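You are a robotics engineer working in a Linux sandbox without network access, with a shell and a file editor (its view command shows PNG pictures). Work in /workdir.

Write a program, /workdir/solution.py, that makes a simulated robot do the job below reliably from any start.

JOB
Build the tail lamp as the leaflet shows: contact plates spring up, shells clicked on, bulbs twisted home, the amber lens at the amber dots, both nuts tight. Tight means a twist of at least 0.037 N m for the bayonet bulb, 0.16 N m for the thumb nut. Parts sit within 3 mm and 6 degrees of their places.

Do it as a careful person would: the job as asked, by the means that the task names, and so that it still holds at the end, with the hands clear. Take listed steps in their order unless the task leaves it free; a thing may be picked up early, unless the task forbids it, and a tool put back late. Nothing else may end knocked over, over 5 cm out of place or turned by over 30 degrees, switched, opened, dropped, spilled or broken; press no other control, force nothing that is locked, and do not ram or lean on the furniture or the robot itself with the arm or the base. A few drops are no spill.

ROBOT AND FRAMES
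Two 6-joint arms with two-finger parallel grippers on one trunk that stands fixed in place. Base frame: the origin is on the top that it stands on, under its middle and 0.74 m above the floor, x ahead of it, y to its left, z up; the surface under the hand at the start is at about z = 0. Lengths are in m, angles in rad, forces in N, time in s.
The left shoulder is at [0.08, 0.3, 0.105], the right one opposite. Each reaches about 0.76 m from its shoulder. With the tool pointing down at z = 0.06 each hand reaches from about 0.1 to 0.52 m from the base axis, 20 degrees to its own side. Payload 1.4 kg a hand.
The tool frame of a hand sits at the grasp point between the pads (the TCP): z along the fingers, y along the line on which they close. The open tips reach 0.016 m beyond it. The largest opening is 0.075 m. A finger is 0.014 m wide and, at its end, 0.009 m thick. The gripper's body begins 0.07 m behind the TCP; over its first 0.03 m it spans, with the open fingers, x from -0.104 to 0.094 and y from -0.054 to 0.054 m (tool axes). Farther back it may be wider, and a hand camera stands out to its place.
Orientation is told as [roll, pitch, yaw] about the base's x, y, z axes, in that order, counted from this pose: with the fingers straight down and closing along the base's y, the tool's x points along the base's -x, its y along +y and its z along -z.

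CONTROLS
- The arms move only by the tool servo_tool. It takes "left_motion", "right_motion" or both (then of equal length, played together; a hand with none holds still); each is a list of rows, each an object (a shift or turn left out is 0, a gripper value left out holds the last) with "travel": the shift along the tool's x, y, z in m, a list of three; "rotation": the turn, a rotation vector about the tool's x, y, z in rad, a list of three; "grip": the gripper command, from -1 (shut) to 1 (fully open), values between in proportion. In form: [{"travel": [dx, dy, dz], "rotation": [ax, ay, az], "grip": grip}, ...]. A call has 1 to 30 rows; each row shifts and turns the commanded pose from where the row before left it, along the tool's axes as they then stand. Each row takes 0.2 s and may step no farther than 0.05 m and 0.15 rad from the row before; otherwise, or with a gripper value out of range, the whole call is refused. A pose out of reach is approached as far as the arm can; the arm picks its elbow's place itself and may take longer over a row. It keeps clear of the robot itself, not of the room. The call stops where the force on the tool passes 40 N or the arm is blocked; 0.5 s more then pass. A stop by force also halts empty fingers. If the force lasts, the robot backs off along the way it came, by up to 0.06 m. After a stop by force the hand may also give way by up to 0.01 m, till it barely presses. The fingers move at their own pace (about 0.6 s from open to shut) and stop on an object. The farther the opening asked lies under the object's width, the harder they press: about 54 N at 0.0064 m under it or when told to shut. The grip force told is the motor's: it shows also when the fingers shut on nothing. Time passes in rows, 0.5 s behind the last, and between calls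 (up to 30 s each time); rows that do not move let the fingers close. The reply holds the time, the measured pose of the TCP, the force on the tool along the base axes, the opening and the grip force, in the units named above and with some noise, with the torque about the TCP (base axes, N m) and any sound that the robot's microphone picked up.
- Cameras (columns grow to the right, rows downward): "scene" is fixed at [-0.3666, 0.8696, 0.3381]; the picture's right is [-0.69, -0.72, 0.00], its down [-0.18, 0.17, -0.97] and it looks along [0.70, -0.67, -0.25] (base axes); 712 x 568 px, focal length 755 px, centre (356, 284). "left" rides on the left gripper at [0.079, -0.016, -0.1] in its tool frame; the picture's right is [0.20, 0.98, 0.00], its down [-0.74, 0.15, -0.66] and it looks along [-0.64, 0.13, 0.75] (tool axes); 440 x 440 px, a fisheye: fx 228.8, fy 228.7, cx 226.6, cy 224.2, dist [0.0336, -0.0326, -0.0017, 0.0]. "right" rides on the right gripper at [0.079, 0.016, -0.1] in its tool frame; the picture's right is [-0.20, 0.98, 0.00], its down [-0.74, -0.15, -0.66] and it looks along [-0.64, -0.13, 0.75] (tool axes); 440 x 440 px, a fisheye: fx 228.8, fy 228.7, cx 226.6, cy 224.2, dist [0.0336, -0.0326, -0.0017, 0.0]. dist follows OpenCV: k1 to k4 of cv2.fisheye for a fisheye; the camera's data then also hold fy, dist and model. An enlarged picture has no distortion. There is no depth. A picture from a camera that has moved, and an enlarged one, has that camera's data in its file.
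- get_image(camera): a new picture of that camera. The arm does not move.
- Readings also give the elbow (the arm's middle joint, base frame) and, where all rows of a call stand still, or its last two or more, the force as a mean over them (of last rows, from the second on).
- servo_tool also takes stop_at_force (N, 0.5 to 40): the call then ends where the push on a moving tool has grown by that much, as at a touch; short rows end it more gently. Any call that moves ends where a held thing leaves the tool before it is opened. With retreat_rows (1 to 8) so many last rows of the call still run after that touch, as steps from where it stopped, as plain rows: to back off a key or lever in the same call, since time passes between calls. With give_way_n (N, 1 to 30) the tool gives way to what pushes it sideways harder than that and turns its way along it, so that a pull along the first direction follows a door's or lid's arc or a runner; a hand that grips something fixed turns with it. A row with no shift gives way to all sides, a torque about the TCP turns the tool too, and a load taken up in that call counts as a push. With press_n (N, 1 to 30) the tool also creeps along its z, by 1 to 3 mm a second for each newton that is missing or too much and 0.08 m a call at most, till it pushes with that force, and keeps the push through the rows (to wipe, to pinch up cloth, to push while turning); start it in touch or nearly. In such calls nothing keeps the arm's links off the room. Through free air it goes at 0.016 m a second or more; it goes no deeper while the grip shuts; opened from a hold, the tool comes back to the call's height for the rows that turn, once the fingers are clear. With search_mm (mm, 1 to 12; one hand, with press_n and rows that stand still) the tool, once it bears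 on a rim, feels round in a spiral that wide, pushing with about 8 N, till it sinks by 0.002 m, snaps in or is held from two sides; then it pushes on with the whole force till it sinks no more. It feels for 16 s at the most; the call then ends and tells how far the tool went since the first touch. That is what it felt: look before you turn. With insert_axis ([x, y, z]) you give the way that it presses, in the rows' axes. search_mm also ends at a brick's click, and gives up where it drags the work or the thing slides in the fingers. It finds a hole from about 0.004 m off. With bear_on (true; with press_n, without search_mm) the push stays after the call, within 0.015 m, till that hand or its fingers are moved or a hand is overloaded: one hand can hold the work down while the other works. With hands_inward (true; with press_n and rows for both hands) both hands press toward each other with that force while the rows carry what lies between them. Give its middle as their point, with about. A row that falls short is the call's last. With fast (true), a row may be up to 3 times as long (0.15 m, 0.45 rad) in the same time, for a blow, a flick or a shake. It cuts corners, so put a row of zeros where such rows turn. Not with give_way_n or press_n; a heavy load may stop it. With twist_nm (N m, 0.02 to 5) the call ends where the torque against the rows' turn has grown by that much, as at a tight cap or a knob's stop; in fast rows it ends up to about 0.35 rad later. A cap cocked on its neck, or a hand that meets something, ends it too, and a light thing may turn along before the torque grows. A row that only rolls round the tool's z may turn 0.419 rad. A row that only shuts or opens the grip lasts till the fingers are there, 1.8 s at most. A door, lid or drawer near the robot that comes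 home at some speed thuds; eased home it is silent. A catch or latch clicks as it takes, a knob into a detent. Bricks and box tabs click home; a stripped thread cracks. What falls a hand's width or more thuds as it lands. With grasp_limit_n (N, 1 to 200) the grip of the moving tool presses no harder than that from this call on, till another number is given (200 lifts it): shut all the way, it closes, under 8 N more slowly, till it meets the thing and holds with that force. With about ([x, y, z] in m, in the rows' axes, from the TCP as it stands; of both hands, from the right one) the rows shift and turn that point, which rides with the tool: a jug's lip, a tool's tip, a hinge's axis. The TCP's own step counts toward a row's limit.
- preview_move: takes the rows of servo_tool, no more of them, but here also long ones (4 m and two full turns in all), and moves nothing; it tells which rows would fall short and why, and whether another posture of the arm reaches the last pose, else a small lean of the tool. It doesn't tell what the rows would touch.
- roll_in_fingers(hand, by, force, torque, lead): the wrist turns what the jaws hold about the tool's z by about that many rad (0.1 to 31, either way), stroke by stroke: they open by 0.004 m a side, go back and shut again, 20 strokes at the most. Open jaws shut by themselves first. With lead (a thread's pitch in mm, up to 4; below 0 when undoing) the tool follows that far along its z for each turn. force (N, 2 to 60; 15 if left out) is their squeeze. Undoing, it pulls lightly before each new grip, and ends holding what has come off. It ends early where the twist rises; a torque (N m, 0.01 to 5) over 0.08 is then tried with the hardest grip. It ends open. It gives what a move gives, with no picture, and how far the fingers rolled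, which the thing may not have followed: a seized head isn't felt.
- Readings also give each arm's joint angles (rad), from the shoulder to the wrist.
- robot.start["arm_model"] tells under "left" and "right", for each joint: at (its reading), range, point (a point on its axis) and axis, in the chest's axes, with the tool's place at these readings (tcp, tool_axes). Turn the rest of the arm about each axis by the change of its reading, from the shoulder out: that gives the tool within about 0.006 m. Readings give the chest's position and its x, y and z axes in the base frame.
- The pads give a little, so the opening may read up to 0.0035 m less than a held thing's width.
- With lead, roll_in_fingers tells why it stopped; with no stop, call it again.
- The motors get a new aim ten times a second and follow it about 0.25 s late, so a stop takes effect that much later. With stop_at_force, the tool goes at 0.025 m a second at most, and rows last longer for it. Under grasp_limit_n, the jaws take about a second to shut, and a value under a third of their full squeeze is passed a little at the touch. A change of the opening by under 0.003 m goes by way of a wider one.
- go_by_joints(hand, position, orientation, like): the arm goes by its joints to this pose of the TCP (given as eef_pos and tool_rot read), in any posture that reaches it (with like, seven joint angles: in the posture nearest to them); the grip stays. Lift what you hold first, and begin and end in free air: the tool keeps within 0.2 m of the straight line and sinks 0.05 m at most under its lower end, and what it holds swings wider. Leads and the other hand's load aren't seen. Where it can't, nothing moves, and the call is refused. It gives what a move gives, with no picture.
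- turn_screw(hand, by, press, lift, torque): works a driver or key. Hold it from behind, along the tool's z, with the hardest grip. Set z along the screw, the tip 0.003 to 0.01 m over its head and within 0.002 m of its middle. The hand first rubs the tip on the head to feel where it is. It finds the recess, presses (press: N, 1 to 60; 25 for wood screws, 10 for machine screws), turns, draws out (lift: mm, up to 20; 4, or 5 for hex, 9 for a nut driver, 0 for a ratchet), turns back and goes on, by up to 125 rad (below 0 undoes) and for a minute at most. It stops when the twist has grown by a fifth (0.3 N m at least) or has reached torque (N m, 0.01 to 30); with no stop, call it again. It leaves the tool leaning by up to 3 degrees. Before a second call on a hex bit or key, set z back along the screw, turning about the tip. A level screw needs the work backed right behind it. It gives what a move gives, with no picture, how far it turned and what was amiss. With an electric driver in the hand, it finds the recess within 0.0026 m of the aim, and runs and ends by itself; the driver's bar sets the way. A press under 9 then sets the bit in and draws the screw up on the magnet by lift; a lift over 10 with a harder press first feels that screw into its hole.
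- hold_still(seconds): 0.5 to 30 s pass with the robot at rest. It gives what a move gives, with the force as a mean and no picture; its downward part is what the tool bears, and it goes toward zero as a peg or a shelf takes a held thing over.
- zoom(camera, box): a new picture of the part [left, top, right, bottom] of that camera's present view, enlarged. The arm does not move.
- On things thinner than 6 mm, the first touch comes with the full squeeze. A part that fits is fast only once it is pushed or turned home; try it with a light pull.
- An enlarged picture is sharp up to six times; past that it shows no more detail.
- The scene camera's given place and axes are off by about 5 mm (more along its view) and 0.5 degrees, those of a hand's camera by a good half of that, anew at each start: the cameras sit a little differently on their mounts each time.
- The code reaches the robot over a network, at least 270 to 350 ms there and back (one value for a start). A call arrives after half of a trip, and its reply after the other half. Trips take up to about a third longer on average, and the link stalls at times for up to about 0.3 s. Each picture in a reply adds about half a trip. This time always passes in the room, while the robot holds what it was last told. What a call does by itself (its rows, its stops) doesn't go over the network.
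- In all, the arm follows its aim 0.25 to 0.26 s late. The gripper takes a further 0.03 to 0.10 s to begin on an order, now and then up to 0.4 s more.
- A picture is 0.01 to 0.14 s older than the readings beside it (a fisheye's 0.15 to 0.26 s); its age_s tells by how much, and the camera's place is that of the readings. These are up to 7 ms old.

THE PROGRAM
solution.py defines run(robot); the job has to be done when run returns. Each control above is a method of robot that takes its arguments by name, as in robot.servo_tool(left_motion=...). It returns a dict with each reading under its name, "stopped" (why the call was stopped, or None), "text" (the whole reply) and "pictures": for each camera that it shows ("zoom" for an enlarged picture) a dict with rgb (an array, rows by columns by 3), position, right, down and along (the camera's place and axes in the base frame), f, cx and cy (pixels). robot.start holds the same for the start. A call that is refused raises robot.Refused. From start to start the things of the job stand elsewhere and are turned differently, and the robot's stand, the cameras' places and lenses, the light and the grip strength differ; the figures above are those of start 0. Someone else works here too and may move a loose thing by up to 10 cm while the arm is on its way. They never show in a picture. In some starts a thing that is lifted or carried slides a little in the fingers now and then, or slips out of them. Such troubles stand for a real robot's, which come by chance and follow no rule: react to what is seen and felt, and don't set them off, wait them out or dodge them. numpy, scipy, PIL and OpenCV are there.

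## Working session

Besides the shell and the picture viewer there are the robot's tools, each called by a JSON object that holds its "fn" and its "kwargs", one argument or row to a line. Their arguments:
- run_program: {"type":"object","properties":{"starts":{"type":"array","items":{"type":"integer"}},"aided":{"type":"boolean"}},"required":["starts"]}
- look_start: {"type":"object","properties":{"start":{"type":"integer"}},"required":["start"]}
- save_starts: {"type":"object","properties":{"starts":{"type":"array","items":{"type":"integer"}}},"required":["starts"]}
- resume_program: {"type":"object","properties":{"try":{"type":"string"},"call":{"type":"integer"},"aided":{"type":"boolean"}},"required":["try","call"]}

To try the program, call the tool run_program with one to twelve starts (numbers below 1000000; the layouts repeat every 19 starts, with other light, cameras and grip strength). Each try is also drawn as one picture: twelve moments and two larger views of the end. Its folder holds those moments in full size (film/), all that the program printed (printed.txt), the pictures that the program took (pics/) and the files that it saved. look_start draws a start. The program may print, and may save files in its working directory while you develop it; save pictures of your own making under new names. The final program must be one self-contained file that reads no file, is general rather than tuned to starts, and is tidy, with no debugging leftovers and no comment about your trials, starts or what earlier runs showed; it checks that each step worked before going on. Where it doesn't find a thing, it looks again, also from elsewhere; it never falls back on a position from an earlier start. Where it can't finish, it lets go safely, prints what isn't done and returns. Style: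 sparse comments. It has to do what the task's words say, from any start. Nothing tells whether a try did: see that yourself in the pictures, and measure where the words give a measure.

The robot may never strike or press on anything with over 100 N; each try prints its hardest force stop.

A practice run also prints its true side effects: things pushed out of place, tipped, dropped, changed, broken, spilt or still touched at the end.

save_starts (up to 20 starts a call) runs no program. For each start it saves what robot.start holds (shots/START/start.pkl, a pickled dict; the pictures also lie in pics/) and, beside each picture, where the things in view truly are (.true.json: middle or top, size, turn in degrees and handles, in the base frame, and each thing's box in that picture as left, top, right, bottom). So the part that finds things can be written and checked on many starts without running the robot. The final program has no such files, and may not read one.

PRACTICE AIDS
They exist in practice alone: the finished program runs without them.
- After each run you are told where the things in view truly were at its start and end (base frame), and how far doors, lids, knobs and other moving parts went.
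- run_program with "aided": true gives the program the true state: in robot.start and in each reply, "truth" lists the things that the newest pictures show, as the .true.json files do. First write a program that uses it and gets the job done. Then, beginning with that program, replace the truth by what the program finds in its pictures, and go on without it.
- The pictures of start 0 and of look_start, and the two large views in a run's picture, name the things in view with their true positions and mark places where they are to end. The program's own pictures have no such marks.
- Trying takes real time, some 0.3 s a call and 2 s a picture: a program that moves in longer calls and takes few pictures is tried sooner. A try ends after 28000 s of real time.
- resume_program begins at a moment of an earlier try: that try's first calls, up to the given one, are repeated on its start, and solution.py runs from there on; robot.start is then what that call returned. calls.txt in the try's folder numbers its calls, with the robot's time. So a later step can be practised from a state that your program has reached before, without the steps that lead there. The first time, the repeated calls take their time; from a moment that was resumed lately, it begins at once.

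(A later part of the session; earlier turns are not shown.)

```bash
cd /workdir && ls -la . src dev runs && cat src/a_base.py
```

```text
.:
total 52
drwxr-xr-x  8 agent agent 4096 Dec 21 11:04 .
drwxr-xr-x 22 root  root  4096 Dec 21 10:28 ..
drwxr-xr-x  2 agent agent 4096 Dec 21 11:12 dev
-rw-r--r--  1 agent agent  620 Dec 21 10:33 mont.py
drwxr-xr-x  2 agent agent 4096 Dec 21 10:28 pics
drwxr-xr-x 10 agent agent 4096 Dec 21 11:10 runs
drwxr-xr-x 21 agent agent 4096 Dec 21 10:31 shots
-rw-r--r--  1 agent agent 7222 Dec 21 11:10 solution.py
drwxr-xr-x  2 agent agent 4096 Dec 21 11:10 src
drwxr-xr-x  3 agent agent 4096 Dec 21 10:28 start0
-rw-r--r--  1 agent agent  686 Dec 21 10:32 tab.py

dev:
total 120
drwxr-xr-x 2 agent agent  4096 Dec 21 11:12 .
drwxr-xr-x 8 agent agent  4096 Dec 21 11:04 ..
-rw-r--r-- 1 agent agent  2787 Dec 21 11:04 dv.py
-rw-r--r-- 1 agent agent  1180 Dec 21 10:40 e1.py
-rw-r--r-- 1 agent agent  1848 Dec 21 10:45 e2.py
-rw-r--r-- 1 agent agent  2602 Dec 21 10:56 e3.py
-rw-r--r-- 1 agent agent   419 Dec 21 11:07 e4.py
-rw-r--r-- 1 agent agent  1769 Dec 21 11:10 e5.py
-rw-r--r-- 1 agent agent 18086 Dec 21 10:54 fits.pkl
-rw-r--r-- 1 agent agent   484 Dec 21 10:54 g.pkl
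-rw-r--r-- 1 agent agent  5743 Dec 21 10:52 geo0.py
-rw-r--r-- 1 agent agent  1389 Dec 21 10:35 kin0.py
-rw-r--r-- 1 agent agent  3468 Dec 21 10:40 lib0.py
-rw-r--r-- 1 agent agent  1136 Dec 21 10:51 m1.py
-rw-r--r-- 1 agent agent   518 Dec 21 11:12 m10.py
-rw-r--r-- 1 agent agent   522 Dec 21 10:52 m2.py
-rw-r--r-- 1 agent agent  2561 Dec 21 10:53 m3.py
-rw-r--r-- 1 agent agent  1005 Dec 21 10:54 m4.py
-rw-r--r-- 1 agent agent  3171 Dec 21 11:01 m5.py
-rw-r--r-- 1 agent agent  1437 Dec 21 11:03 m6.py
-rw-r--r-- 1 agent agent  2449 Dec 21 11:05 m7.py
-rw-r--r-- 1 agent agent  2197 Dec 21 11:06 m8.py
-rw-r--r-- 1 agent agent   691 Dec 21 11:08 m9.py
-rw-r--r-- 1 agent agent  2824 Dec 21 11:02 pose6.pkl
-rw-r--r-- 1 agent agent   520 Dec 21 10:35 t1.py

runs:
total 40
drwxr-xr-x 10 agent agent 4096 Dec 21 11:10 .
drwxr-xr-x  8 agent agent 4096 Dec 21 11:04 ..
drwxr-xr-x  4 agent agent 4096 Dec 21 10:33 002_start4
drwxr-xr-x  4 agent agent 4096 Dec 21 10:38 003_start8
drwxr-xr-x  4 agent agent 4096 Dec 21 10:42 004_start8
drwxr-xr-x  4 agent agent 4096 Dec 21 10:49 005_start13
drwxr-xr-x  4 agent agent 4096 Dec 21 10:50 005_start8
drwxr-xr-x  4 agent agent 4096 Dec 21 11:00 006_start8
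drwxr-xr-x  4 agent agent 4096 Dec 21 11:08 007_start8
drwxr-xr-x  4 agent agent 4096 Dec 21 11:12 008_start8

src:
total 32
drwxr-xr-x 2 agent agent 4096 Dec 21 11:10 .
drwxr-xr-x 8 agent agent 4096 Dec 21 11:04 ..
-rw-r--r-- 1 agent agent 1931 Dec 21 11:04 a_base.py
-rw-r--r-- 1 agent agent 9919 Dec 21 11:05 b_vision.py
-rw-r--r-- 1 agent agent 3347 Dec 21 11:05 c_models.py
-rw-r--r-- 1 agent agent 3522 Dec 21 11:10 e_kin.py
"""Builds the tail lamp: contact plates, shells, bulbs, lenses, bezel and thumb nuts."""
import itertools
from collections import namedtuple

import cv2
import numpy as np
from scipy.spatial.transform import Rotation

MM = 1e-3
DEG = np.pi / 180
EX, EY, EZ = np.eye(3)
TOOL_DOWN = np.diag([-1.0, 1.0, -1.0])
HANDS = ("left", "right")


# ---------------------------------------------------------------- geometry

def rot(vector):
    return Rotation.from_rotvec(vector).as_matrix()


def unrot(matrix):
    return Rotation.from_matrix(matrix).as_rotvec()


def norm(v):
    return np.linalg.norm(v, axis=-1)


def unit(v):
    v = np.asarray(v, float)
    return v / (norm(v)[..., None] + 1e-12)


def flat(v):
    return np.asarray(v) * [1.0, 1.0, 0.0]


def angle(a, b):
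    return np.arccos(np.clip((unit(a) * unit(b)).sum(-1), -1, 1))


def turn_onto(a, b):
    """The smallest rotation that takes direction a to direction b."""
    axis = np.cross(a, b)
    if norm(axis) < 1e-9:
        axis = np.cross(a, [0.6, 0.8, 0.0])
    return rot(unit(axis) * angle(a, b))


def skew(v):
    return np.cross(np.eye(3), v)


class Pose:
    def __init__(self, R=np.eye(3), p=np.zeros(3)):
        self.R, self.p = np.array(R, float), np.array(p, float)

    def __matmul__(self, other):
        return Pose(self.R @ other.R, self(other.p))

    def __call__(self, points):
        return np.asarray(points) @ self.R.T + self.p

    @property
    def inv(self):
        return Pose(self.R.T, -self.R.T @ self.p)

    @property
    def z(self):
        return self.R[:, 2]

    def shifted(self, shift):
        return Pose(self.R, self.p + shift)

    def moved(self, step):
        """Shifted by step[:3] and turned by step[3:] about its own origin, in the parent's axes."""
        return Pose(rot(step[3:]) @ self.R, self.p + step[:3])

    def minus(self, other):
        return np.r_[self.p - other.p, unrot(self.R @ other.R.T)]
```

```bash
cd /workdir && cat src/b_vision.py src/c_models.py src/e_kin.py
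```

```text
# ---------------------------------------------------------------- pictures

class View:
    """A picture with its camera model; pose is where the camera is believed to be."""

    def __init__(self, picture, pose=None):
        axes = np.column_stack([picture["right"], picture["down"], picture["along"]])
        self.told = Pose(Rotation.from_matrix(axes).as_matrix(), picture["position"])
        self.pose = pose or self.told
        self.rgb = np.asarray(picture["rgb"], np.float32)
        self.size = np.array(self.rgb.shape[1::-1])
        self.f = np.array([picture["f"], picture.get("fy", picture["f"])])
        self.centre = np.array([picture["cx"], picture["cy"]])
        self.dist = picture.get("dist")
        self.smooth = cv2.GaussianBlur(self.rgb, (0, 0), 0.7)
        self.log = np.log(self.smooth + 12)
        self.hidden = np.zeros(self.rgb.shape[:2], np.uint8)
        if self.dist is not None:
            rim = cv2.morphologyEx(np.uint8(self.rgb.max(2) < 3), cv2.MORPH_OPEN, np.ones((5, 5)))
            self.hidden = cv2.dilate(rim, np.ones((9, 9)))

    def bend(self, t):
        return 1 + np.polyval(np.r_[self.dist[::-1], 0], t * t)

    def pixels(self, points):
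        c = (points - self.pose.p) @ self.pose.R
        if self.dist is None:
            return c[..., :2] / np.maximum(c[..., 2:], MM) * self.f + self.centre
        r = norm(c[..., :2]) + 1e-12
        t = np.minimum(np.arctan2(r, c[..., 2]), 1.6)
        return c[..., :2] * (t * self.bend(t) / r)[..., None] * self.f + self.centre

    def rays(self, pixels):
        x = (np.asarray(pixels, float) - self.centre) / self.f
        if self.dist is None:
            return unit(np.concatenate([x, np.ones_like(x[..., :1])], -1)) @ self.pose.R.T
        t = r = norm(x)[..., None]
        for _ in range(10):
            t = np.minimum(r / self.bend(t), 1.6)
        return np.concatenate([unit(x) * np.sin(t), np.cos(t)], -1) @ self.pose.R.T

    def on_plane(self, pixels, z):
        d = self.rays(pixels)
        return self.pose.p + d * (z - self.pose.p[2]) / np.minimum(d[..., 2:], -0.02)

    def scale(self, point):
        """Pixels per metre at a point."""
        return self.f[0] / norm(point - self.pose.p)

    def shows(self, pixels, margin=3):
        inside = ((pixels >= margin) & (pixels < self.size - 1 - margin)).all(-1)
        u = np.clip(np.round(pixels), 0, self.size - 1).astype(int)
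        return inside & (self.hidden[u[..., 1], u[..., 0]] == 0)

    def outline(self, solids):
        """The mask of convex solids, each given by its corners."""
        mask = np.zeros_like(self.hidden)
        for corners in solids:
            u = np.clip(self.pixels(corners), -3000, 3000)
            cv2.fillConvexPoly(mask, cv2.convexHull(np.int32(np.round(u * 8))), 1, shift=3)
        return mask


def sample(image, pixels):
    u = np.float32(pixels).reshape(-1, 2)
    rows = np.concatenate([u, np.zeros((-len(u) % 256, 2), np.float32)]).reshape(-1, 256, 2)
    values = cv2.remap(image, rows, None, cv2.INTER_LINEAR, borderMode=cv2.BORDER_REPLICATE)
    return values.reshape(-1, *image.shape[2:])[:len(u)].reshape(*np.shape(pixels)[:-1], *image.shape[2:])


# ---------------------------------------------------------------- fitting edges

# Sample points of a model's visible edges, their tangents, the direction to the edge's outer side,
# and the change of colour expected from outside to inside (zero where any change will do).
Edges = namedtuple("Edges", "points tangents outward change")
Fit = namedtuple("Fit", "pose share count info")
ANY = np.zeros(3)


def edge(points, tangents, outward, change=ANY):
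    return Edges(*np.broadcast_arrays(points, tangents, outward, change))


def join(parts):
    return Edges(*map(np.concatenate, zip(*parts)))


def select(edges, keep):
    return Edges(*(x[keep] for x in edges))


def line(a, b, count, outward, change=ANY):
    a, b = np.array(a) * MM, np.array(b) * MM
    return edge(a + (b - a) * (np.arange(count)[:, None] + 0.5) / count, unit(b - a), outward, change)


def spokes(count):
    t = np.arange(count) * 2 * np.pi / count
    return np.column_stack([np.cos(t), np.sin(t), 0 * t])


def circle(centre, radius, count, change=ANY):
    out = spokes(count)
    return edge((np.array(centre) + radius * out) * MM, np.cross(EZ, out), out, change)


def in_picture(view, model, pose):
    """A model's edges as a view shows them: points in space, pixels, outward normals and colour changes."""
    edges = model.edges(pose.inv(view.pose.p))
    points = pose(edges.points)
    u = view.pixels(points)
    along = unit(view.pixels(points + edges.tangents @ pose.R.T * 1e-4) - u)
    normals = along[:, ::-1] * [1, -1]
    side = ((view.pixels(points + edges.outward @ pose.R.T * 1e-4) - u) * normals).sum(1)
    normals *= np.where(side < 0, -1, 1)[:, None]
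    keep = view.shows(u)
    return points[keep], u[keep], normals[keep], edges.change[keep]


def contrast(step, change):
    """How well a colour step from outside to inside fits the one expected."""
    grey = step.mean(-1, keepdims=True)
    free = norm(grey + 2.5 * (step - grey)) * 0.6
    return np.where(norm(change) > 0, (step * change).sum(-1), free)


def edge_image(view, model):
    return view.smooth / 80 if model.linear else view.log


def find_edges(view, model, u, normals, change, reach):
    """Along each normal: the offset of the best edge, and its strength (zero where there is none)."""
    s = np.arange(-reach - 1.5, reach + 1.6, 0.5)
    across = u[:, None] + normals[:, None] * s[:, None]
    along = normals[:, None, ::-1] * [1, -1]
    profile = sum(sample(edge_image(view, model), across + k * along) for k in (-1.2, 0, 1.2)) / 3
    response = contrast(profile[:, :-4] - profile[:, 4:], change[:, None])
    before, here, after, s = response[:, :-2], response[:, 1:-1], response[:, 2:], s[3:-3]
    peaks = np.where((here >= before) & (here > after), np.sqrt(np.clip(here, 0, 0.5)), 0)
    best = np.arange(len(u)), np.argmax(peaks * np.exp(-(s / reach) ** 2), 1)
    a, b, c = before[best], here[best], after[best]
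    offset = s[best[1]] + np.clip(0.25 * (a - c) / np.minimum(a - 2 * b + c, -1e-6), -0.3, 0.3)
    return offset, np.where((peaks[best] > 0) & (b > model.faintest), b, 0)


def spread(shift, turn):
    """An information matrix from standard deviations."""
    return np.diag(1 / np.r_[np.broadcast_to(shift, 3), np.broadcast_to(turn, 3)] ** 2)


def fit_edges(views, model, pose, prior, reach=8.0, mean=None):
    """Moves the model onto the views' edges, held to mean (else its first pose) by the information prior."""
    mean = mean or pose
    for reach in np.geomspace(reach, 2.0, 7):
        rows, offsets, weights, total = [], [], [], 0
        for view in views:
            points, u, normals, change = in_picture(view, model, pose)
            if len(u) == 0:
                continue
            offset, strength = find_edges(view, model, u, normals, change, reach)
            slope = np.column_stack([((view.pixels(points + e * 1e-5) - u) * normals).sum(1) for e in np.eye(3)]) * 1e5
            rows.append(np.hstack([slope, np.cross(points - pose.p, slope)]))
            offsets.append(offset)
            weights.append(np.minimum(strength / (3 * model.faintest), 1))
            total += len(u)
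        if total < 8:
            return Fit(pose, 0.0, 0, np.zeros((6, 6)))
        J, offset, weight = np.vstack(rows), np.concatenate(offsets), np.concatenate(weights)
        step = np.zeros(6)
        for width in reach * np.array([0.8, 0.5, 0.35, 0.3]):
            w = weight / (1 + ((offset - J @ step) / width) ** 2) ** 2 / (0.75 * reach) ** 2
            info = J.T @ (J * w[:, None])
            step = np.linalg.solve(info + prior, J.T @ (w * offset) - prior @ pose.minus(mean))
        pose = pose.moved(step)
    count = int(((np.abs(offset - J @ step) < 1.0) & (weight > 0)).sum())
    return Fit(pose, count / total, count, info)


def slide_edges(view, model, pose, reach, step=2.0):
    """The shift in the picture (pixels) at which the model's edges match best, and its score."""
    _, u, normals, change = in_picture(view, model, pose)
    if len(u) < 8:
        return np.zeros(2), 0.0
    grid = np.arange(-(reach // step), reach // step + 1) * step
    shifts = np.stack(np.meshgrid(grid, grid), -1).reshape(-1, 2)
    shifts = shifts[norm(shifts) <= reach + 0.01]
    every = slice(None, None, len(u) // 120 + 1)
    at, normals, change = u[every] + shifts[:, None], normals[every], change[every]
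    image = cv2.GaussianBlur(edge_image(view, model), (0, 0), 0.6 * step)
    along = normals[:, ::-1] * [1, -1]
    across = contrast(sample(image, at - normals * step) - sample(image, at + normals * step), change)
    stray = contrast(sample(image, at - along * step) - sample(image, at + along * step), ANY)
    score = (np.clip(across - stray, -2 * model.faintest, 5 * model.faintest) * view.shows(at)).mean(1)
    best = np.argmax(score)
    return shifts[best], score[best] / (5 * model.faintest)


def locate(view, model, pose, prior, across, deep, mean=None):
    """Searches across and along the line of sight for the model, then fits it."""
    middle = pose(model.middle)
    sight, scale = middle - view.pose.p, view.scale(middle)
    step = max(2.0, across * scale / 16, model.radius * scale / 40)
    spacing = norm(sight) * 1.5 * step / (model.radius * scale)
    tries = []
    for depth in np.arange(-(deep // spacing), deep // spacing + 1) * spacing:
        shift, score = slide_edges(view, model, pose.shifted(unit(sight) * depth), across * scale, step)
        ray = view.rays(view.pixels(middle) + shift)
        tries.append((score, tuple(ray * (norm(sight) + depth) - sight)))
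    fits = [fit_edges([view], model, pose.shifted(shift), prior, 2.5 * step, mean or pose)
            for _, shift in sorted(tries)[-2:]]
    return max(fits, key=lambda fit: fit.share)


# ---------------------------------------------------------------- the things (sizes in mm)

class Model:
    linear = False
    faintest = 0.035


class Round(Model):
    """A turned part: its outer profile as (radius, height) pairs from the foot up, and the circles that show."""

    def __init__(self, profile, circles, bore=(0, 0), change=ANY):
        self.radii, self.heights = np.array(profile, float).T * MM
        self.radius, self.height = self.radii.max(), self.heights[-1]
        self.middle = EZ * self.height / 2
        self.circles, self.bore, self.change = circles, np.array(bore) * MM, np.array(change)

    def contains(self, points):
        r, z = norm(points[..., :2]), points[..., 2]
        solid = r < np.interp(z, self.heights, self.radii, left=0, right=0) - 0.15 * MM
        return solid & ~((r < self.bore[0] + 0.15 * MM) & (z > self.bore[1]))

    def sides(self, eye):
        r, z = self.radii, self.heights
        parts = []
        for r0, z0, r1, z1 in zip(r, z, r[1:], z[1:]):
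            if z1 - z0 < 0.2 * MM:
                continue
            slope = (r1 - r0) / (z1 - z0)
            cosine = (r0 + slope * (eye[2] - z0)) / (norm(eye[:2]) + 1e-9)
            if abs(cosine) >= 1:
                continue
            count = int(np.hypot(r1 - r0, z1 - z0) / self.radius * 10) + 1
            for sign in (-1, 1):
                t = np.arctan2(eye[1], eye[0]) + sign * np.arccos(cosine)
                out = np.array([np.cos(t), np.sin(t), 0])
                parts.append(line((out * r0 + EZ * z0) / MM, (out * r1 + EZ * z1) / MM, count, out - slope * EZ))
        return parts

    def rims(self, eye):
        """The stretches of the profile's corners that lie on the outline."""
        r, z = np.r_[0, self.radii, 0], np.r_[0, self.heights, self.height]
        parts = []
        for i in range(1, len(r) - 1):
            ring = circle((0, 0, z[i] / MM), r[i] / MM, int(20 + 44 * r[i] / self.radius))
            facing = [(((z[k + 1] - z[k]) * ring.outward - (r[k + 1] - r[k]) * EZ) * (eye - ring.points)).sum(1) > 0
                      for k in (i - 1, i)]
            convex = (r[i] - r[i - 1]) * (z[i + 1] - z[i]) > (r[i + 1] - r[i]) * (z[i] - z[i - 1])
            parts.append(select(ring, (facing[0] != facing[1]) & convex))
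        return parts

    def edges(self, eye):
        creases = join([circle((0, 0, z), r, int(20 + 44 * r * MM / self.radius)) for r, z in self.circles])
        edges = join([creases] + self.sides(eye) + self.rims(eye))
        steps = np.linspace(0.15, 1, 24)[:, None] ** 2 * np.hypot(2 * self.radius, self.height)
        toward = unit(eye - edges.points)[:, None] * steps
        visible = ~self.contains(edges.points[:, None] + toward).any(1)
        grazing = ~self.contains(edges.points[:, None] - toward).any(1)
        visible[:len(creases.points)] &= ~grazing[:len(creases.points)]
        away = edges.points - self.middle
        normal = np.cross(edges.tangents, eye - edges.points)
        outward = unit(normal * np.sign((normal * away).sum(1))[:, None])
        return select(Edges(edges.points, edges.tangents, outward, grazing[:, None] * self.change), visible)

    def solids(self):
        rings = [spokes(20) * r + EZ * z for r, z in zip(self.radii, self.heights)]
        return [np.vstack(pair) for pair in zip(rings, rings[1:])]


# ---------------------------------------------------------------- kinematics

class Linkage:
    """Closed-form kinematics. Joints: swing, shoulder, elbow, wrist pitch, wrist side, roll."""

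    def __init__(self, model, chest):
        used = [i for i, (low, high) in enumerate(model["range"]) if high > low]
        points, axes = np.array(model["point"])[used] + chest, np.array(model["axis"])[used]
        tool = Pose(np.array(model["tool_axes"]).T, np.array(model["tcp"]) + chest)
        wrist = points[5] + axes[5] * ((points[4] - points[5]) @ axes[5])
        self.base = flat(points[0])
        self.shoulder = np.array([norm(flat(points[1]) - self.base), points[1][2]])
        self.lengths = norm(np.diff([*points[1:4], wrist], axis=0))
        self.wrist = tool.inv(wrist)
        zero = self.joints(tool.R, tool.p) - np.array(model["at"])[used]
        self.limits = np.array(model["range"])[used] + zero[:, None]
        self.limits[[0, 4, 5]] = np.outer(np.minimum(np.ptp(self.limits[[0, 4, 5]], axis=1) / 2, 2.5), [-1, 1])

    def joints(self, R, p):
        """Joint angles for tool poses (arrays of them too); not a number where out of reach."""
        w = p + R @ self.wrist - self.base
        swing = np.arctan2(w[..., 1], w[..., 0])
        out = unit(flat(w))
        across, z = np.cross(EZ, out), R[..., 2]
        side = np.arcsin(np.clip((z * across).sum(-1), -1, 1))
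        pitch = np.pi - np.arctan2((z * out).sum(-1), -z[..., 2])
        roll = np.arctan2((R[..., 0] * across).sum(-1), (R[..., 1] * across).sum(-1))
        upper, fore, hand = self.lengths
        r = norm(flat(w)) - hand * np.sin(pitch) - self.shoulder[0]
        h = w[..., 2] - hand * np.cos(pitch) - self.shoulder[1]
        cosine = (r * r + h * h - upper ** 2 - fore ** 2) / (2 * upper * fore)
        elbow = np.arccos(np.where(np.abs(cosine) < 1, cosine, np.nan))
        shoulder = np.arctan2(r, h) - np.arctan2(fore * np.sin(elbow), upper + fore * np.cos(elbow))
        return np.stack([swing, shoulder, elbow, pitch - shoulder - elbow, side, roll], -1)

    def chain(self, q):
        """Tool axes and place, and a point on and the axis of each joint."""
        q = np.asarray(q)[..., None]
        out = np.cos(q[..., 0, :]) * EX + np.sin(q[..., 0, :]) * EY
        across = np.cross(EZ, out)
        points = [self.base + 0 * out, self.base + out * self.shoulder[0] + EZ * self.shoulder[1]]
        for i, length in enumerate(self.lengths):
            pitch = q[..., 1:i + 2, :].sum(-2)
            link = out * np.sin(pitch) + EZ * np.cos(pitch)
            points.append(points[-1] + length * link)
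        side, roll = q[..., 4, :], q[..., 5, :]
        x, z = np.cross(across, link), link * np.cos(side) + across * np.sin(side)
        y = np.cross(z, x)
        R = np.stack([x * np.cos(roll) + y * np.sin(roll), y * np.cos(roll) - x * np.sin(roll), z], -1)
        axes = np.stack([EZ + 0 * out, across, across, across, -x, z], -2)
        return R, points[-1] - R @ self.wrist, np.stack(points + points[-1:], -2), axes

    def pose(self, q):
        return Pose(*self.chain(q)[:2])

    def jacobian(self, q):
        _, p, points, axes = self.chain(q)
        return np.vstack([np.cross(axes, p - points).T, axes.T])

    def margin(self, q):
        """How far (rad) the joints are from their ends and the elbow from straight."""
        room = np.minimum(q - self.limits[:, 0], self.limits[:, 1] - q).min(-1)
        return np.nan_to_num(np.minimum(room, (q[..., 2] - 0.3) / 2), nan=-9.0)
```

```bash
cd /workdir && cat dev/dv.py dev/lib0.py dev/geo0.py
```

```text
import sys,pickle,glob,json
from PIL import Image
for _f in sorted(glob.glob('/workdir/src/[a-y]_*.py')): exec(compile(open(_f).read(),_f,'exec'))
np.set_printoptions(linewidth=200,suppress=True,precision=2)
def rpy(r): return Rotation.from_euler('xyz',r).as_matrix()@TOOL_DOWN
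_M={}
def load(run,name):
    if run not in _M: _M[run]=pickle.load(open(f'/workdir/runs/{run}/meta.pkl','rb'))
    m=_M[run][name];v=View(dict(m,rgb=np.array(Image.open(f'/workdir/runs/{run}/{name}.png').convert('RGB'))));v.st=m['st'];return v
def draw(v,items,k=1.5,gamma=.7,crop=None):
    im=cv2.resize((255*(v.rgb/255)**gamma).astype('uint8'),None,fx=k,fy=k,interpolation=cv2.INTER_CUBIC)
    for it in items:
        U=in_picture(v,*it)[1] if isinstance(it,tuple) else it
        for u in U:
            if np.abs(u).max()<3000: cv2.circle(im,tuple(np.round(((u+.5)*k-.5)*16).astype(int).tolist()),10,(255,0,255),-1,cv2.LINE_AA,4)
    return im
def label(im,t): cv2.putText(im,str(t),(3,14),0,.45,(255,255,0),1,cv2.LINE_AA);return im
def tile(ims,cols,out='/tmp/a.png'):
    h=max(i.shape[0] for i in ims);w=max(i.shape[1] for i in ims);W=np.zeros((h*((len(ims)+cols-1)//cols),w*cols,3),'uint8')
    for j,i in enumerate(ims): W[j//cols*h:j//cols*h+i.shape[0],j%cols*w:j%cols*w+i.shape[1]]=i
    Image.fromarray(W).save(out)
def calib(make,g,obs,free,sig=1.0,iters=(6,5,4,3,3,2,2),report=True):
    """obs: list of [views,pose,prior,mean]; refines model parameters g[free] by scoring edge offsets."""
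    g0=dict(g);g=dict(g)
    for L in iters:
        H=np.eye(len(free))/sig**2;b=np.array([(g0[a]-g[a]) for a in free])/sig**2
        for o in obs:
            views,pose,prior,mean=o[:4];mk=lambda g:make(g,*o[4:]);m=mk(g)
            f=fit_edges(views,m,pose,prior,L,mean);o[1]=pose=f.pose;A=np.zeros((6+len(free),)*2);c=np.zeros(6+len(free));A[:6,:6]=prior;c[:6]=-prior@pose.minus(mean)
            for v in views:
                P,u,n,ch=in_picture(v,m,pose)
                if len(u)<5: continue
                off,s=find_edges(v,m,u,n,ch,L)
                sl=np.column_stack([((v.pixels(P+e*1e-5)-u)*n).sum(1) for e in np.eye(3)])*1e5;J=[sl,np.cross(P-pose.p,sl)]
                for a in free:
                    u2=in_picture(v,mk(dict(g,**{a:g[a]+1e-3})),pose)[1]
                    d=u2[np.argmin(norm(u[:,None]-u2[None]),1)]-u;d[norm(d)>.05]=0
                    J.append((d*n).sum(1)[:,None]*1e3)
                J=np.hstack(J);w=(s>0)/(1+(off/(L/3))**2)**2/1.0
                A+=J.T@(J*w[:,None]);c+=J.T@(w*off)
            S=A[6:,:6]@np.linalg.inv(A[:6,:6]);H+=A[6:,6:]-S@A[:6,6:];b+=c[6:]-S@c[:6];o.append if 0 else None
            o_share=f.share
        for a,x in zip(free,np.linalg.solve(H,b)): g[a]+=x
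    if report: print({a:round(float(g[a]),2) for a in g})
    return g
import numpy as np, pickle, cv2
from PIL import Image
from scipy.spatial.transform import Rotation as Rot
R0=np.diag([-1.,1,-1])
def rv(v): return Rot.from_rotvec(v).as_matrix()
def lg(R): return Rot.from_matrix(R).as_rotvec()
def rpy(r): return Rot.from_euler('xyz',r).as_matrix()@R0
BASE={'left':np.array([.06,.3,0]),'right':np.array([.06,-.3,0])}
def ori(yaw,tilt): return rpy([0,-np.radians(tilt),np.radians(yaw)])
def az(h,p): d=np.array(p)-BASE[h]; return np.degrees(np.arctan2(d[1],d[0]))
def project(pic,P):
    P=np.atleast_2d(P)-pic['position']
    x,y,z=P@pic['right'],P@pic['down'],P@pic['along']
    if pic.get('model')=='fisheye':
        r=np.hypot(x,y)+1e-12;t=np.arctan2(r,z);k=pic['dist']
        d=t*(1+k[0]*t**2+k[1]*t**4+k[2]*t**6+k[3]*t**8)/r
        return np.c_[pic['f']*x*d+pic['cx'],pic['fy']*y*d+pic['cy']]
    return np.c_[pic['f']*x/z+pic['cx'],pic['f']*y/z+pic['cy']]
class X:
    def __init__(s,robot):
        s.r=robot;s.st=dict(robot.start);s.log=open('log.txt','w');s.pics={};s.cam=dict(robot.start['pictures']);s.rel={}
        for h in BASE:
            if h in s.cam: s.setrel(h,s.cam[h])
    def setrel(s,h,c):
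        R,p=s.pose(h);C=np.c_[c['right'],c['down'],c['along']]
        s.rel[h]=(R.T@C,R.T@(c['position']-p));s.cam[h]=c
    def P(s,*a): print(*a,file=s.log,flush=True)
    def pose(s,h): return rpy(s.st[h+'_tool_rot']),np.array(s.st[h+'_eef_pos'])
    def call(s,name,tag='',**k):
        r=getattr(s.r,name)(**k);s.st.update({a:b for a,b in r.items() if a!='pictures'})
        h=k.get('hand') or ('left' if 'left_motion' in k else 'right')
        extra=[l for l in r['text'].split('\n') if not l.startswith(('left_','right_','t:','chest','left joints','right joints'))]
        s.P(tag or name,r.get('t'),h,*[s.st[h+x] for x in ('_eef_pos','_tool_rot','_wrist_force','_ft_torque','_grip_width')],extra or '')
        return r
    def rows(s,h,R,p,v=0.04,w=0.14):
        Rm,pm=s.pose(h);a=lg(Rm.T@R);d=np.array(p)-pm
        n=int(max(1,np.ceil(np.linalg.norm(d)/v),np.ceil(np.linalg.norm(a)/w)))
        return [{'travel':((Rm@rv(a*i/n)).T@d/n).tolist(),'rotation':(a/n).tolist()} for i in range(n)]
    def go(s,h,R,p,v=0.04,w=0.14,tag='go',**k):
        return s.call('servo_tool',tag,**{h+'_motion':s.rows(h,R,p,v,w)[:30]},**k)
    def grip(s,h,g,**k): return s.call('servo_tool','grip',**{h+'_motion':[{'grip':g}]},**k)
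    def keep(s,name,p):
        Image.fromarray(p['rgb']).save(name+'.png')
        s.pics[name]=dict({k:v for k,v in p.items() if k!='rgb'},st={k:v for k,v in s.st.items() if k not in('pictures','text')})
        pickle.dump(s.pics,open('meta.pkl','wb'));return p
    def img(s,h,name):
        r=s.r.get_image(camera=h)
        if 'truth' in r: s.st['truth']=r['truth']
        p=r['pictures'][h]
        if h in BASE: s.setrel(h,p)
        return s.keep(name,p)
    def now(s,h):
        if h=='scene': return s.cam[h]
        R,p=s.pose(h);C=R@s.rel[h][0]
        return dict(s.cam[h],position=p+R@s.rel[h][1],right=C[:,0],down=C[:,1],along=C[:,2])
    def zoom(s,h,P,rad,name):
        c=s.now(h);u=project(c,P)[0];r=rad/np.linalg.norm(P-c['position'])*c['f']
        H,W=c['rgb'].shape[:2]
        b=[int(max(0,u[0]-r)),int(max(0,u[1]-r)),int(min(W,u[0]+r)),int(min(H,u[1]+r))]
        try: r=s.r.zoom(camera=h,box=b)
        except s.r.Refused as e: s.P('refused',name,b,e);return
        if 'truth' in r: s.st['truth']=r['truth']
        return s.keep(name,r['pictures']['zoom'])
from lib0 import *
from scipy.optimize import least_squares
class View:
    def __init__(s,pic,rgb):
        s.rgb=rgb;s.im=rgb.astype(np.float32);s.R=Rot.from_matrix(np.c_[pic['right'],pic['down'],pic['along']]).as_matrix();s.p=np.array(pic['position'],float)
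        s.f=np.array([pic['f'],pic.get('fy',pic['f'])]);s.c=np.array([pic['cx'],pic['cy']]);s.k=pic.get('dist');s.st=pic.get('st')
    def pix(s,C):
        if s.k is None: return C[...,:2]/np.maximum(C[...,2:],1e-3)*s.f+s.c
        r=np.hypot(C[...,0],C[...,1])+1e-12;t=np.arctan2(r,C[...,2]);k=s.k;t2=t*t
        d=t*(1+t2*(k[0]+t2*(k[1]+t2*(k[2]+t2*k[3]))))/r
        return C[...,:2]*d[...,None]*s.f+s.c
    def proj(s,P,R=None,p=None):
        R=s.R if R is None else R;p=s.p if p is None else p
        return s.pix((P-p)@R)
    def ray(s,uv):
        x=(np.asarray(uv,float)-s.c)/s.f
        if s.k is None: d=np.concatenate([x,np.ones_like(x[...,:1])],-1)
        else:
            r=np.linalg.norm(x,axis=-1,keepdims=True)+1e-12;t=r.copy();k=s.k
            for _ in range(12): t2=t*t;t=r/(1+t2*(k[0]+t2*(k[1]+t2*(k[2]+t2*k[3]))))
            d=np.concatenate([x/r*np.sin(t),np.cos(t)],-1)
        return (d/np.linalg.norm(d,axis=-1,keepdims=True))@s.R.T
def load(run,name):
    M=pickle.load(open(f'/workdir/runs/{run}/meta.pkl','rb'))
    return View(M[name],np.array(Image.open(f'/workdir/runs/{run}/{name}.png').convert('RGB')))
def samp(im,uv): return cv2.remap(im,uv[...,0].astype(np.float32),uv[...,1].astype(np.float32),cv2.INTER_LINEAR,borderValue=0)
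def seg(a,b,n):
    a,b=np.array(a,float),np.array(b,float);t=(np.arange(n)[:,None]+.5)/n
    return a+(b-a)*t,np.tile((b-a)/np.linalg.norm(b-a),(n,1))
def circ(c,r,n):
    t=np.arange(n)*2*np.pi/n;e=np.c_[np.cos(t),np.sin(t),0*t]
    return np.array(c)+r*e,np.c_[-np.sin(t),np.cos(t),0*t]
G=dict(pa=52,pb=165,pz=8,ba=29,bb=140,bz=16,bz0=8,dx=18,dy=108,dr=5.5,dz=16,sx=43,sy=156,sr=4,sz=8.5,rr=30,rz=22,cr=15,cz=22,pitch=66)
BLUE=np.array([-1,0,1.])/2**.5;ANY=np.zeros(3)
def jig(g,eye):
    # counter-clockwise outlines, w = colour of the inside minus outside
    out=[]
    def add(pt,w,tag): out.append((pt[0],pt[1],np.tile(w,(len(pt[0]),1)),np.full(len(pt[0]),tag)))
    def rect(a,b,ztop,zbot,w,tag,skip):
        C=[(a,-b),(a,b),(-a,b),(-a,-b)]
        for i in range(4):
            p,q=C[i],C[(i+1)%4];near=[eye[0]>a,eye[1]>b,eye[0]<-a,eye[1]<-b][i];z=zbot if near else ztop
            n=60 if i%2==0 else 20
            P,T=seg((*p,z),(*q,z),n);k=skip(i,near)
            add((P[k],T[k]),w,tag+near)
    rect(g['pa'],g['pb'],g['pz'],0,BLUE,0,lambda i,near:slice(1,-1))
    rect(g['ba'],g['bb'],g['bz'],g['bz0'],-BLUE*0.5-np.ones(3)*.5,2,lambda i,near:(np.r_[11:49] if near else np.r_[1:8,22:24,36:38,52:59]) if i%2==0 else (np.r_[1:3,17:19] if near else np.r_[1:19]))
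    for sx in(-1,1):
        add(circ((sx*g['dx'],g['dy'],g['dz']),g['dr'],16),np.array([.85,.5,0]),4)
    for sx in(-1,1):
        for sy in (-1,1): add(circ((sx*g['sx'],sy*g['sy'],g['sz']),g['sr'],10),ANY,5)
    return [np.concatenate(x) for x in zip(*out)]
def search(v,im,P,T,W,R,p,L):
    u=v.proj(P,R,p);t=v.proj(P+T*1e-4,R,p)-u;t/=np.linalg.norm(t,axis=1,keepdims=True)+1e-12
    n=np.c_[-t[:,1],t[:,0]]
    s=np.arange(-L-1,L+1.01,.5)
    pr=sum(samp(im,u[:,None]+n[:,None]*s[None,:,None]+t[:,None]*k) for k in(-1,0,1))/3
    d=pr[:,:-2]-pr[:,2:];s=s[1:-1]
    r=np.where(np.abs(W).sum(1)[:,None]>0,(d*W[:,None]).sum(2),np.linalg.norm(d,axis=2))
    j=np.argmax(r[:,1:-1]*np.exp(-.5*(s[1:-1]/L)**2),1)+1;i=np.arange(len(j))
    a,b,c=r[i,j-1],r[i,j],r[i,j+1];off=s[j]+.25*(a-c)/np.minimum(a-2*b+c,-1e-6)
    H,Wd=v.rgb.shape[:2]
    ok=(b>4)&(b>=a)&(b>=c)&(u[:,0]>3)&(u[:,1]>3)&(u[:,0]<Wd-4)&(u[:,1]<H-4)&(((P-p)@R)[:,2]>0.02)
    return u+n*off[:,None],n,ok,b
def fingermask(v,h,P,Rt,pt):
    # rough: anything below the finger tips' line in the picture, away from the gap
    return np.ones(len(P),bool)
def fitjig(v,O,g=G,R=None,p=None,coarse=True):
    R=v.R.copy() if R is None else R;p=v.p.copy() if p is None else p
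    im=cv2.GaussianBlur(v.im,(0,0),.6)
    if coarse:
        P,T,W,tag=jig(g,(p-O)*1000);P=P/1000+O;N=np.c_[T[:,1],-T[:,0],0*T[:,0]]
        b=cv2.GaussianBlur(v.im,(0,0),2);b=np.clip(np.log((b[...,2]+8)/(b[...,0]+8)),0,.3).astype(np.float32)
        k=tag<4;sg=np.where(tag[k]<2,1,-1);best=[]
        for a in np.arange(-8,8.1,1):
            for c in np.arange(-8,8.1,1):
              for e in (-4,0,4):
                Rr=R@rv(np.radians([a,c,e]))
                d=samp(b,v.proj(P[k]-N[k]*.005,Rr,p)[None])-samp(b,v.proj(P[k]+N[k]*.005,Rr,p)[None])
                best.append(((d[0]*sg).sum(),a,c,e))
        R=R@rv(np.radians(max(best)[1:]))
    for L in (8,6,4,3,2,2):
        P,T,W,tag=jig(g,(p-O)*1000);P=P/1000+O
        q,n,ok,b=search(v,im,P,T,W,R,p,L)
        f=lambda x:((v.proj(P[ok],R@rv(x[:3]),p+x[3:])-q[ok])*n[ok]).sum(1)
        r=least_squares(lambda x:np.r_[f(x),x*3],np.zeros(6),loss='cauchy',f_scale=L/6,x_scale=[.01]*3+[.002]*3)
        R=R@rv(r.x[:3]);p=p+r.x[3:]
    res=r.fun[:-6];good=np.abs(res)<.7
    return R,p,good.sum(),np.sqrt(np.mean(res[good]**2))
def draw(v,Ps,R=None,p=None,k=2,gamma=.7):
    im=cv2.resize((255*(v.im/255)**gamma).astype('uint8'),None,fx=k,fy=k,interpolation=cv2.INTER_CUBIC)
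    for u in v.proj(Ps,R,p):
        if np.abs(u).max()<3000: cv2.circle(im,tuple(np.round(((u+.5)*k-.5)*16).astype(int).tolist()),12,(255,0,255),-1,cv2.LINE_AA,4)
    return im
def tile(ims,cols,out='/tmp/a.png'):
    h=max(i.shape[0] for i in ims);w=max(i.shape[1] for i in ims);W=np.zeros((h*((len(ims)+cols-1)//cols),w*cols,3),'uint8')
    for j,i in enumerate(ims): W[j//cols*h:j//cols*h+i.shape[0],j%cols*w:j%cols*w+i.shape[1]]=i
    Image.fromarray(W).save(out)
```

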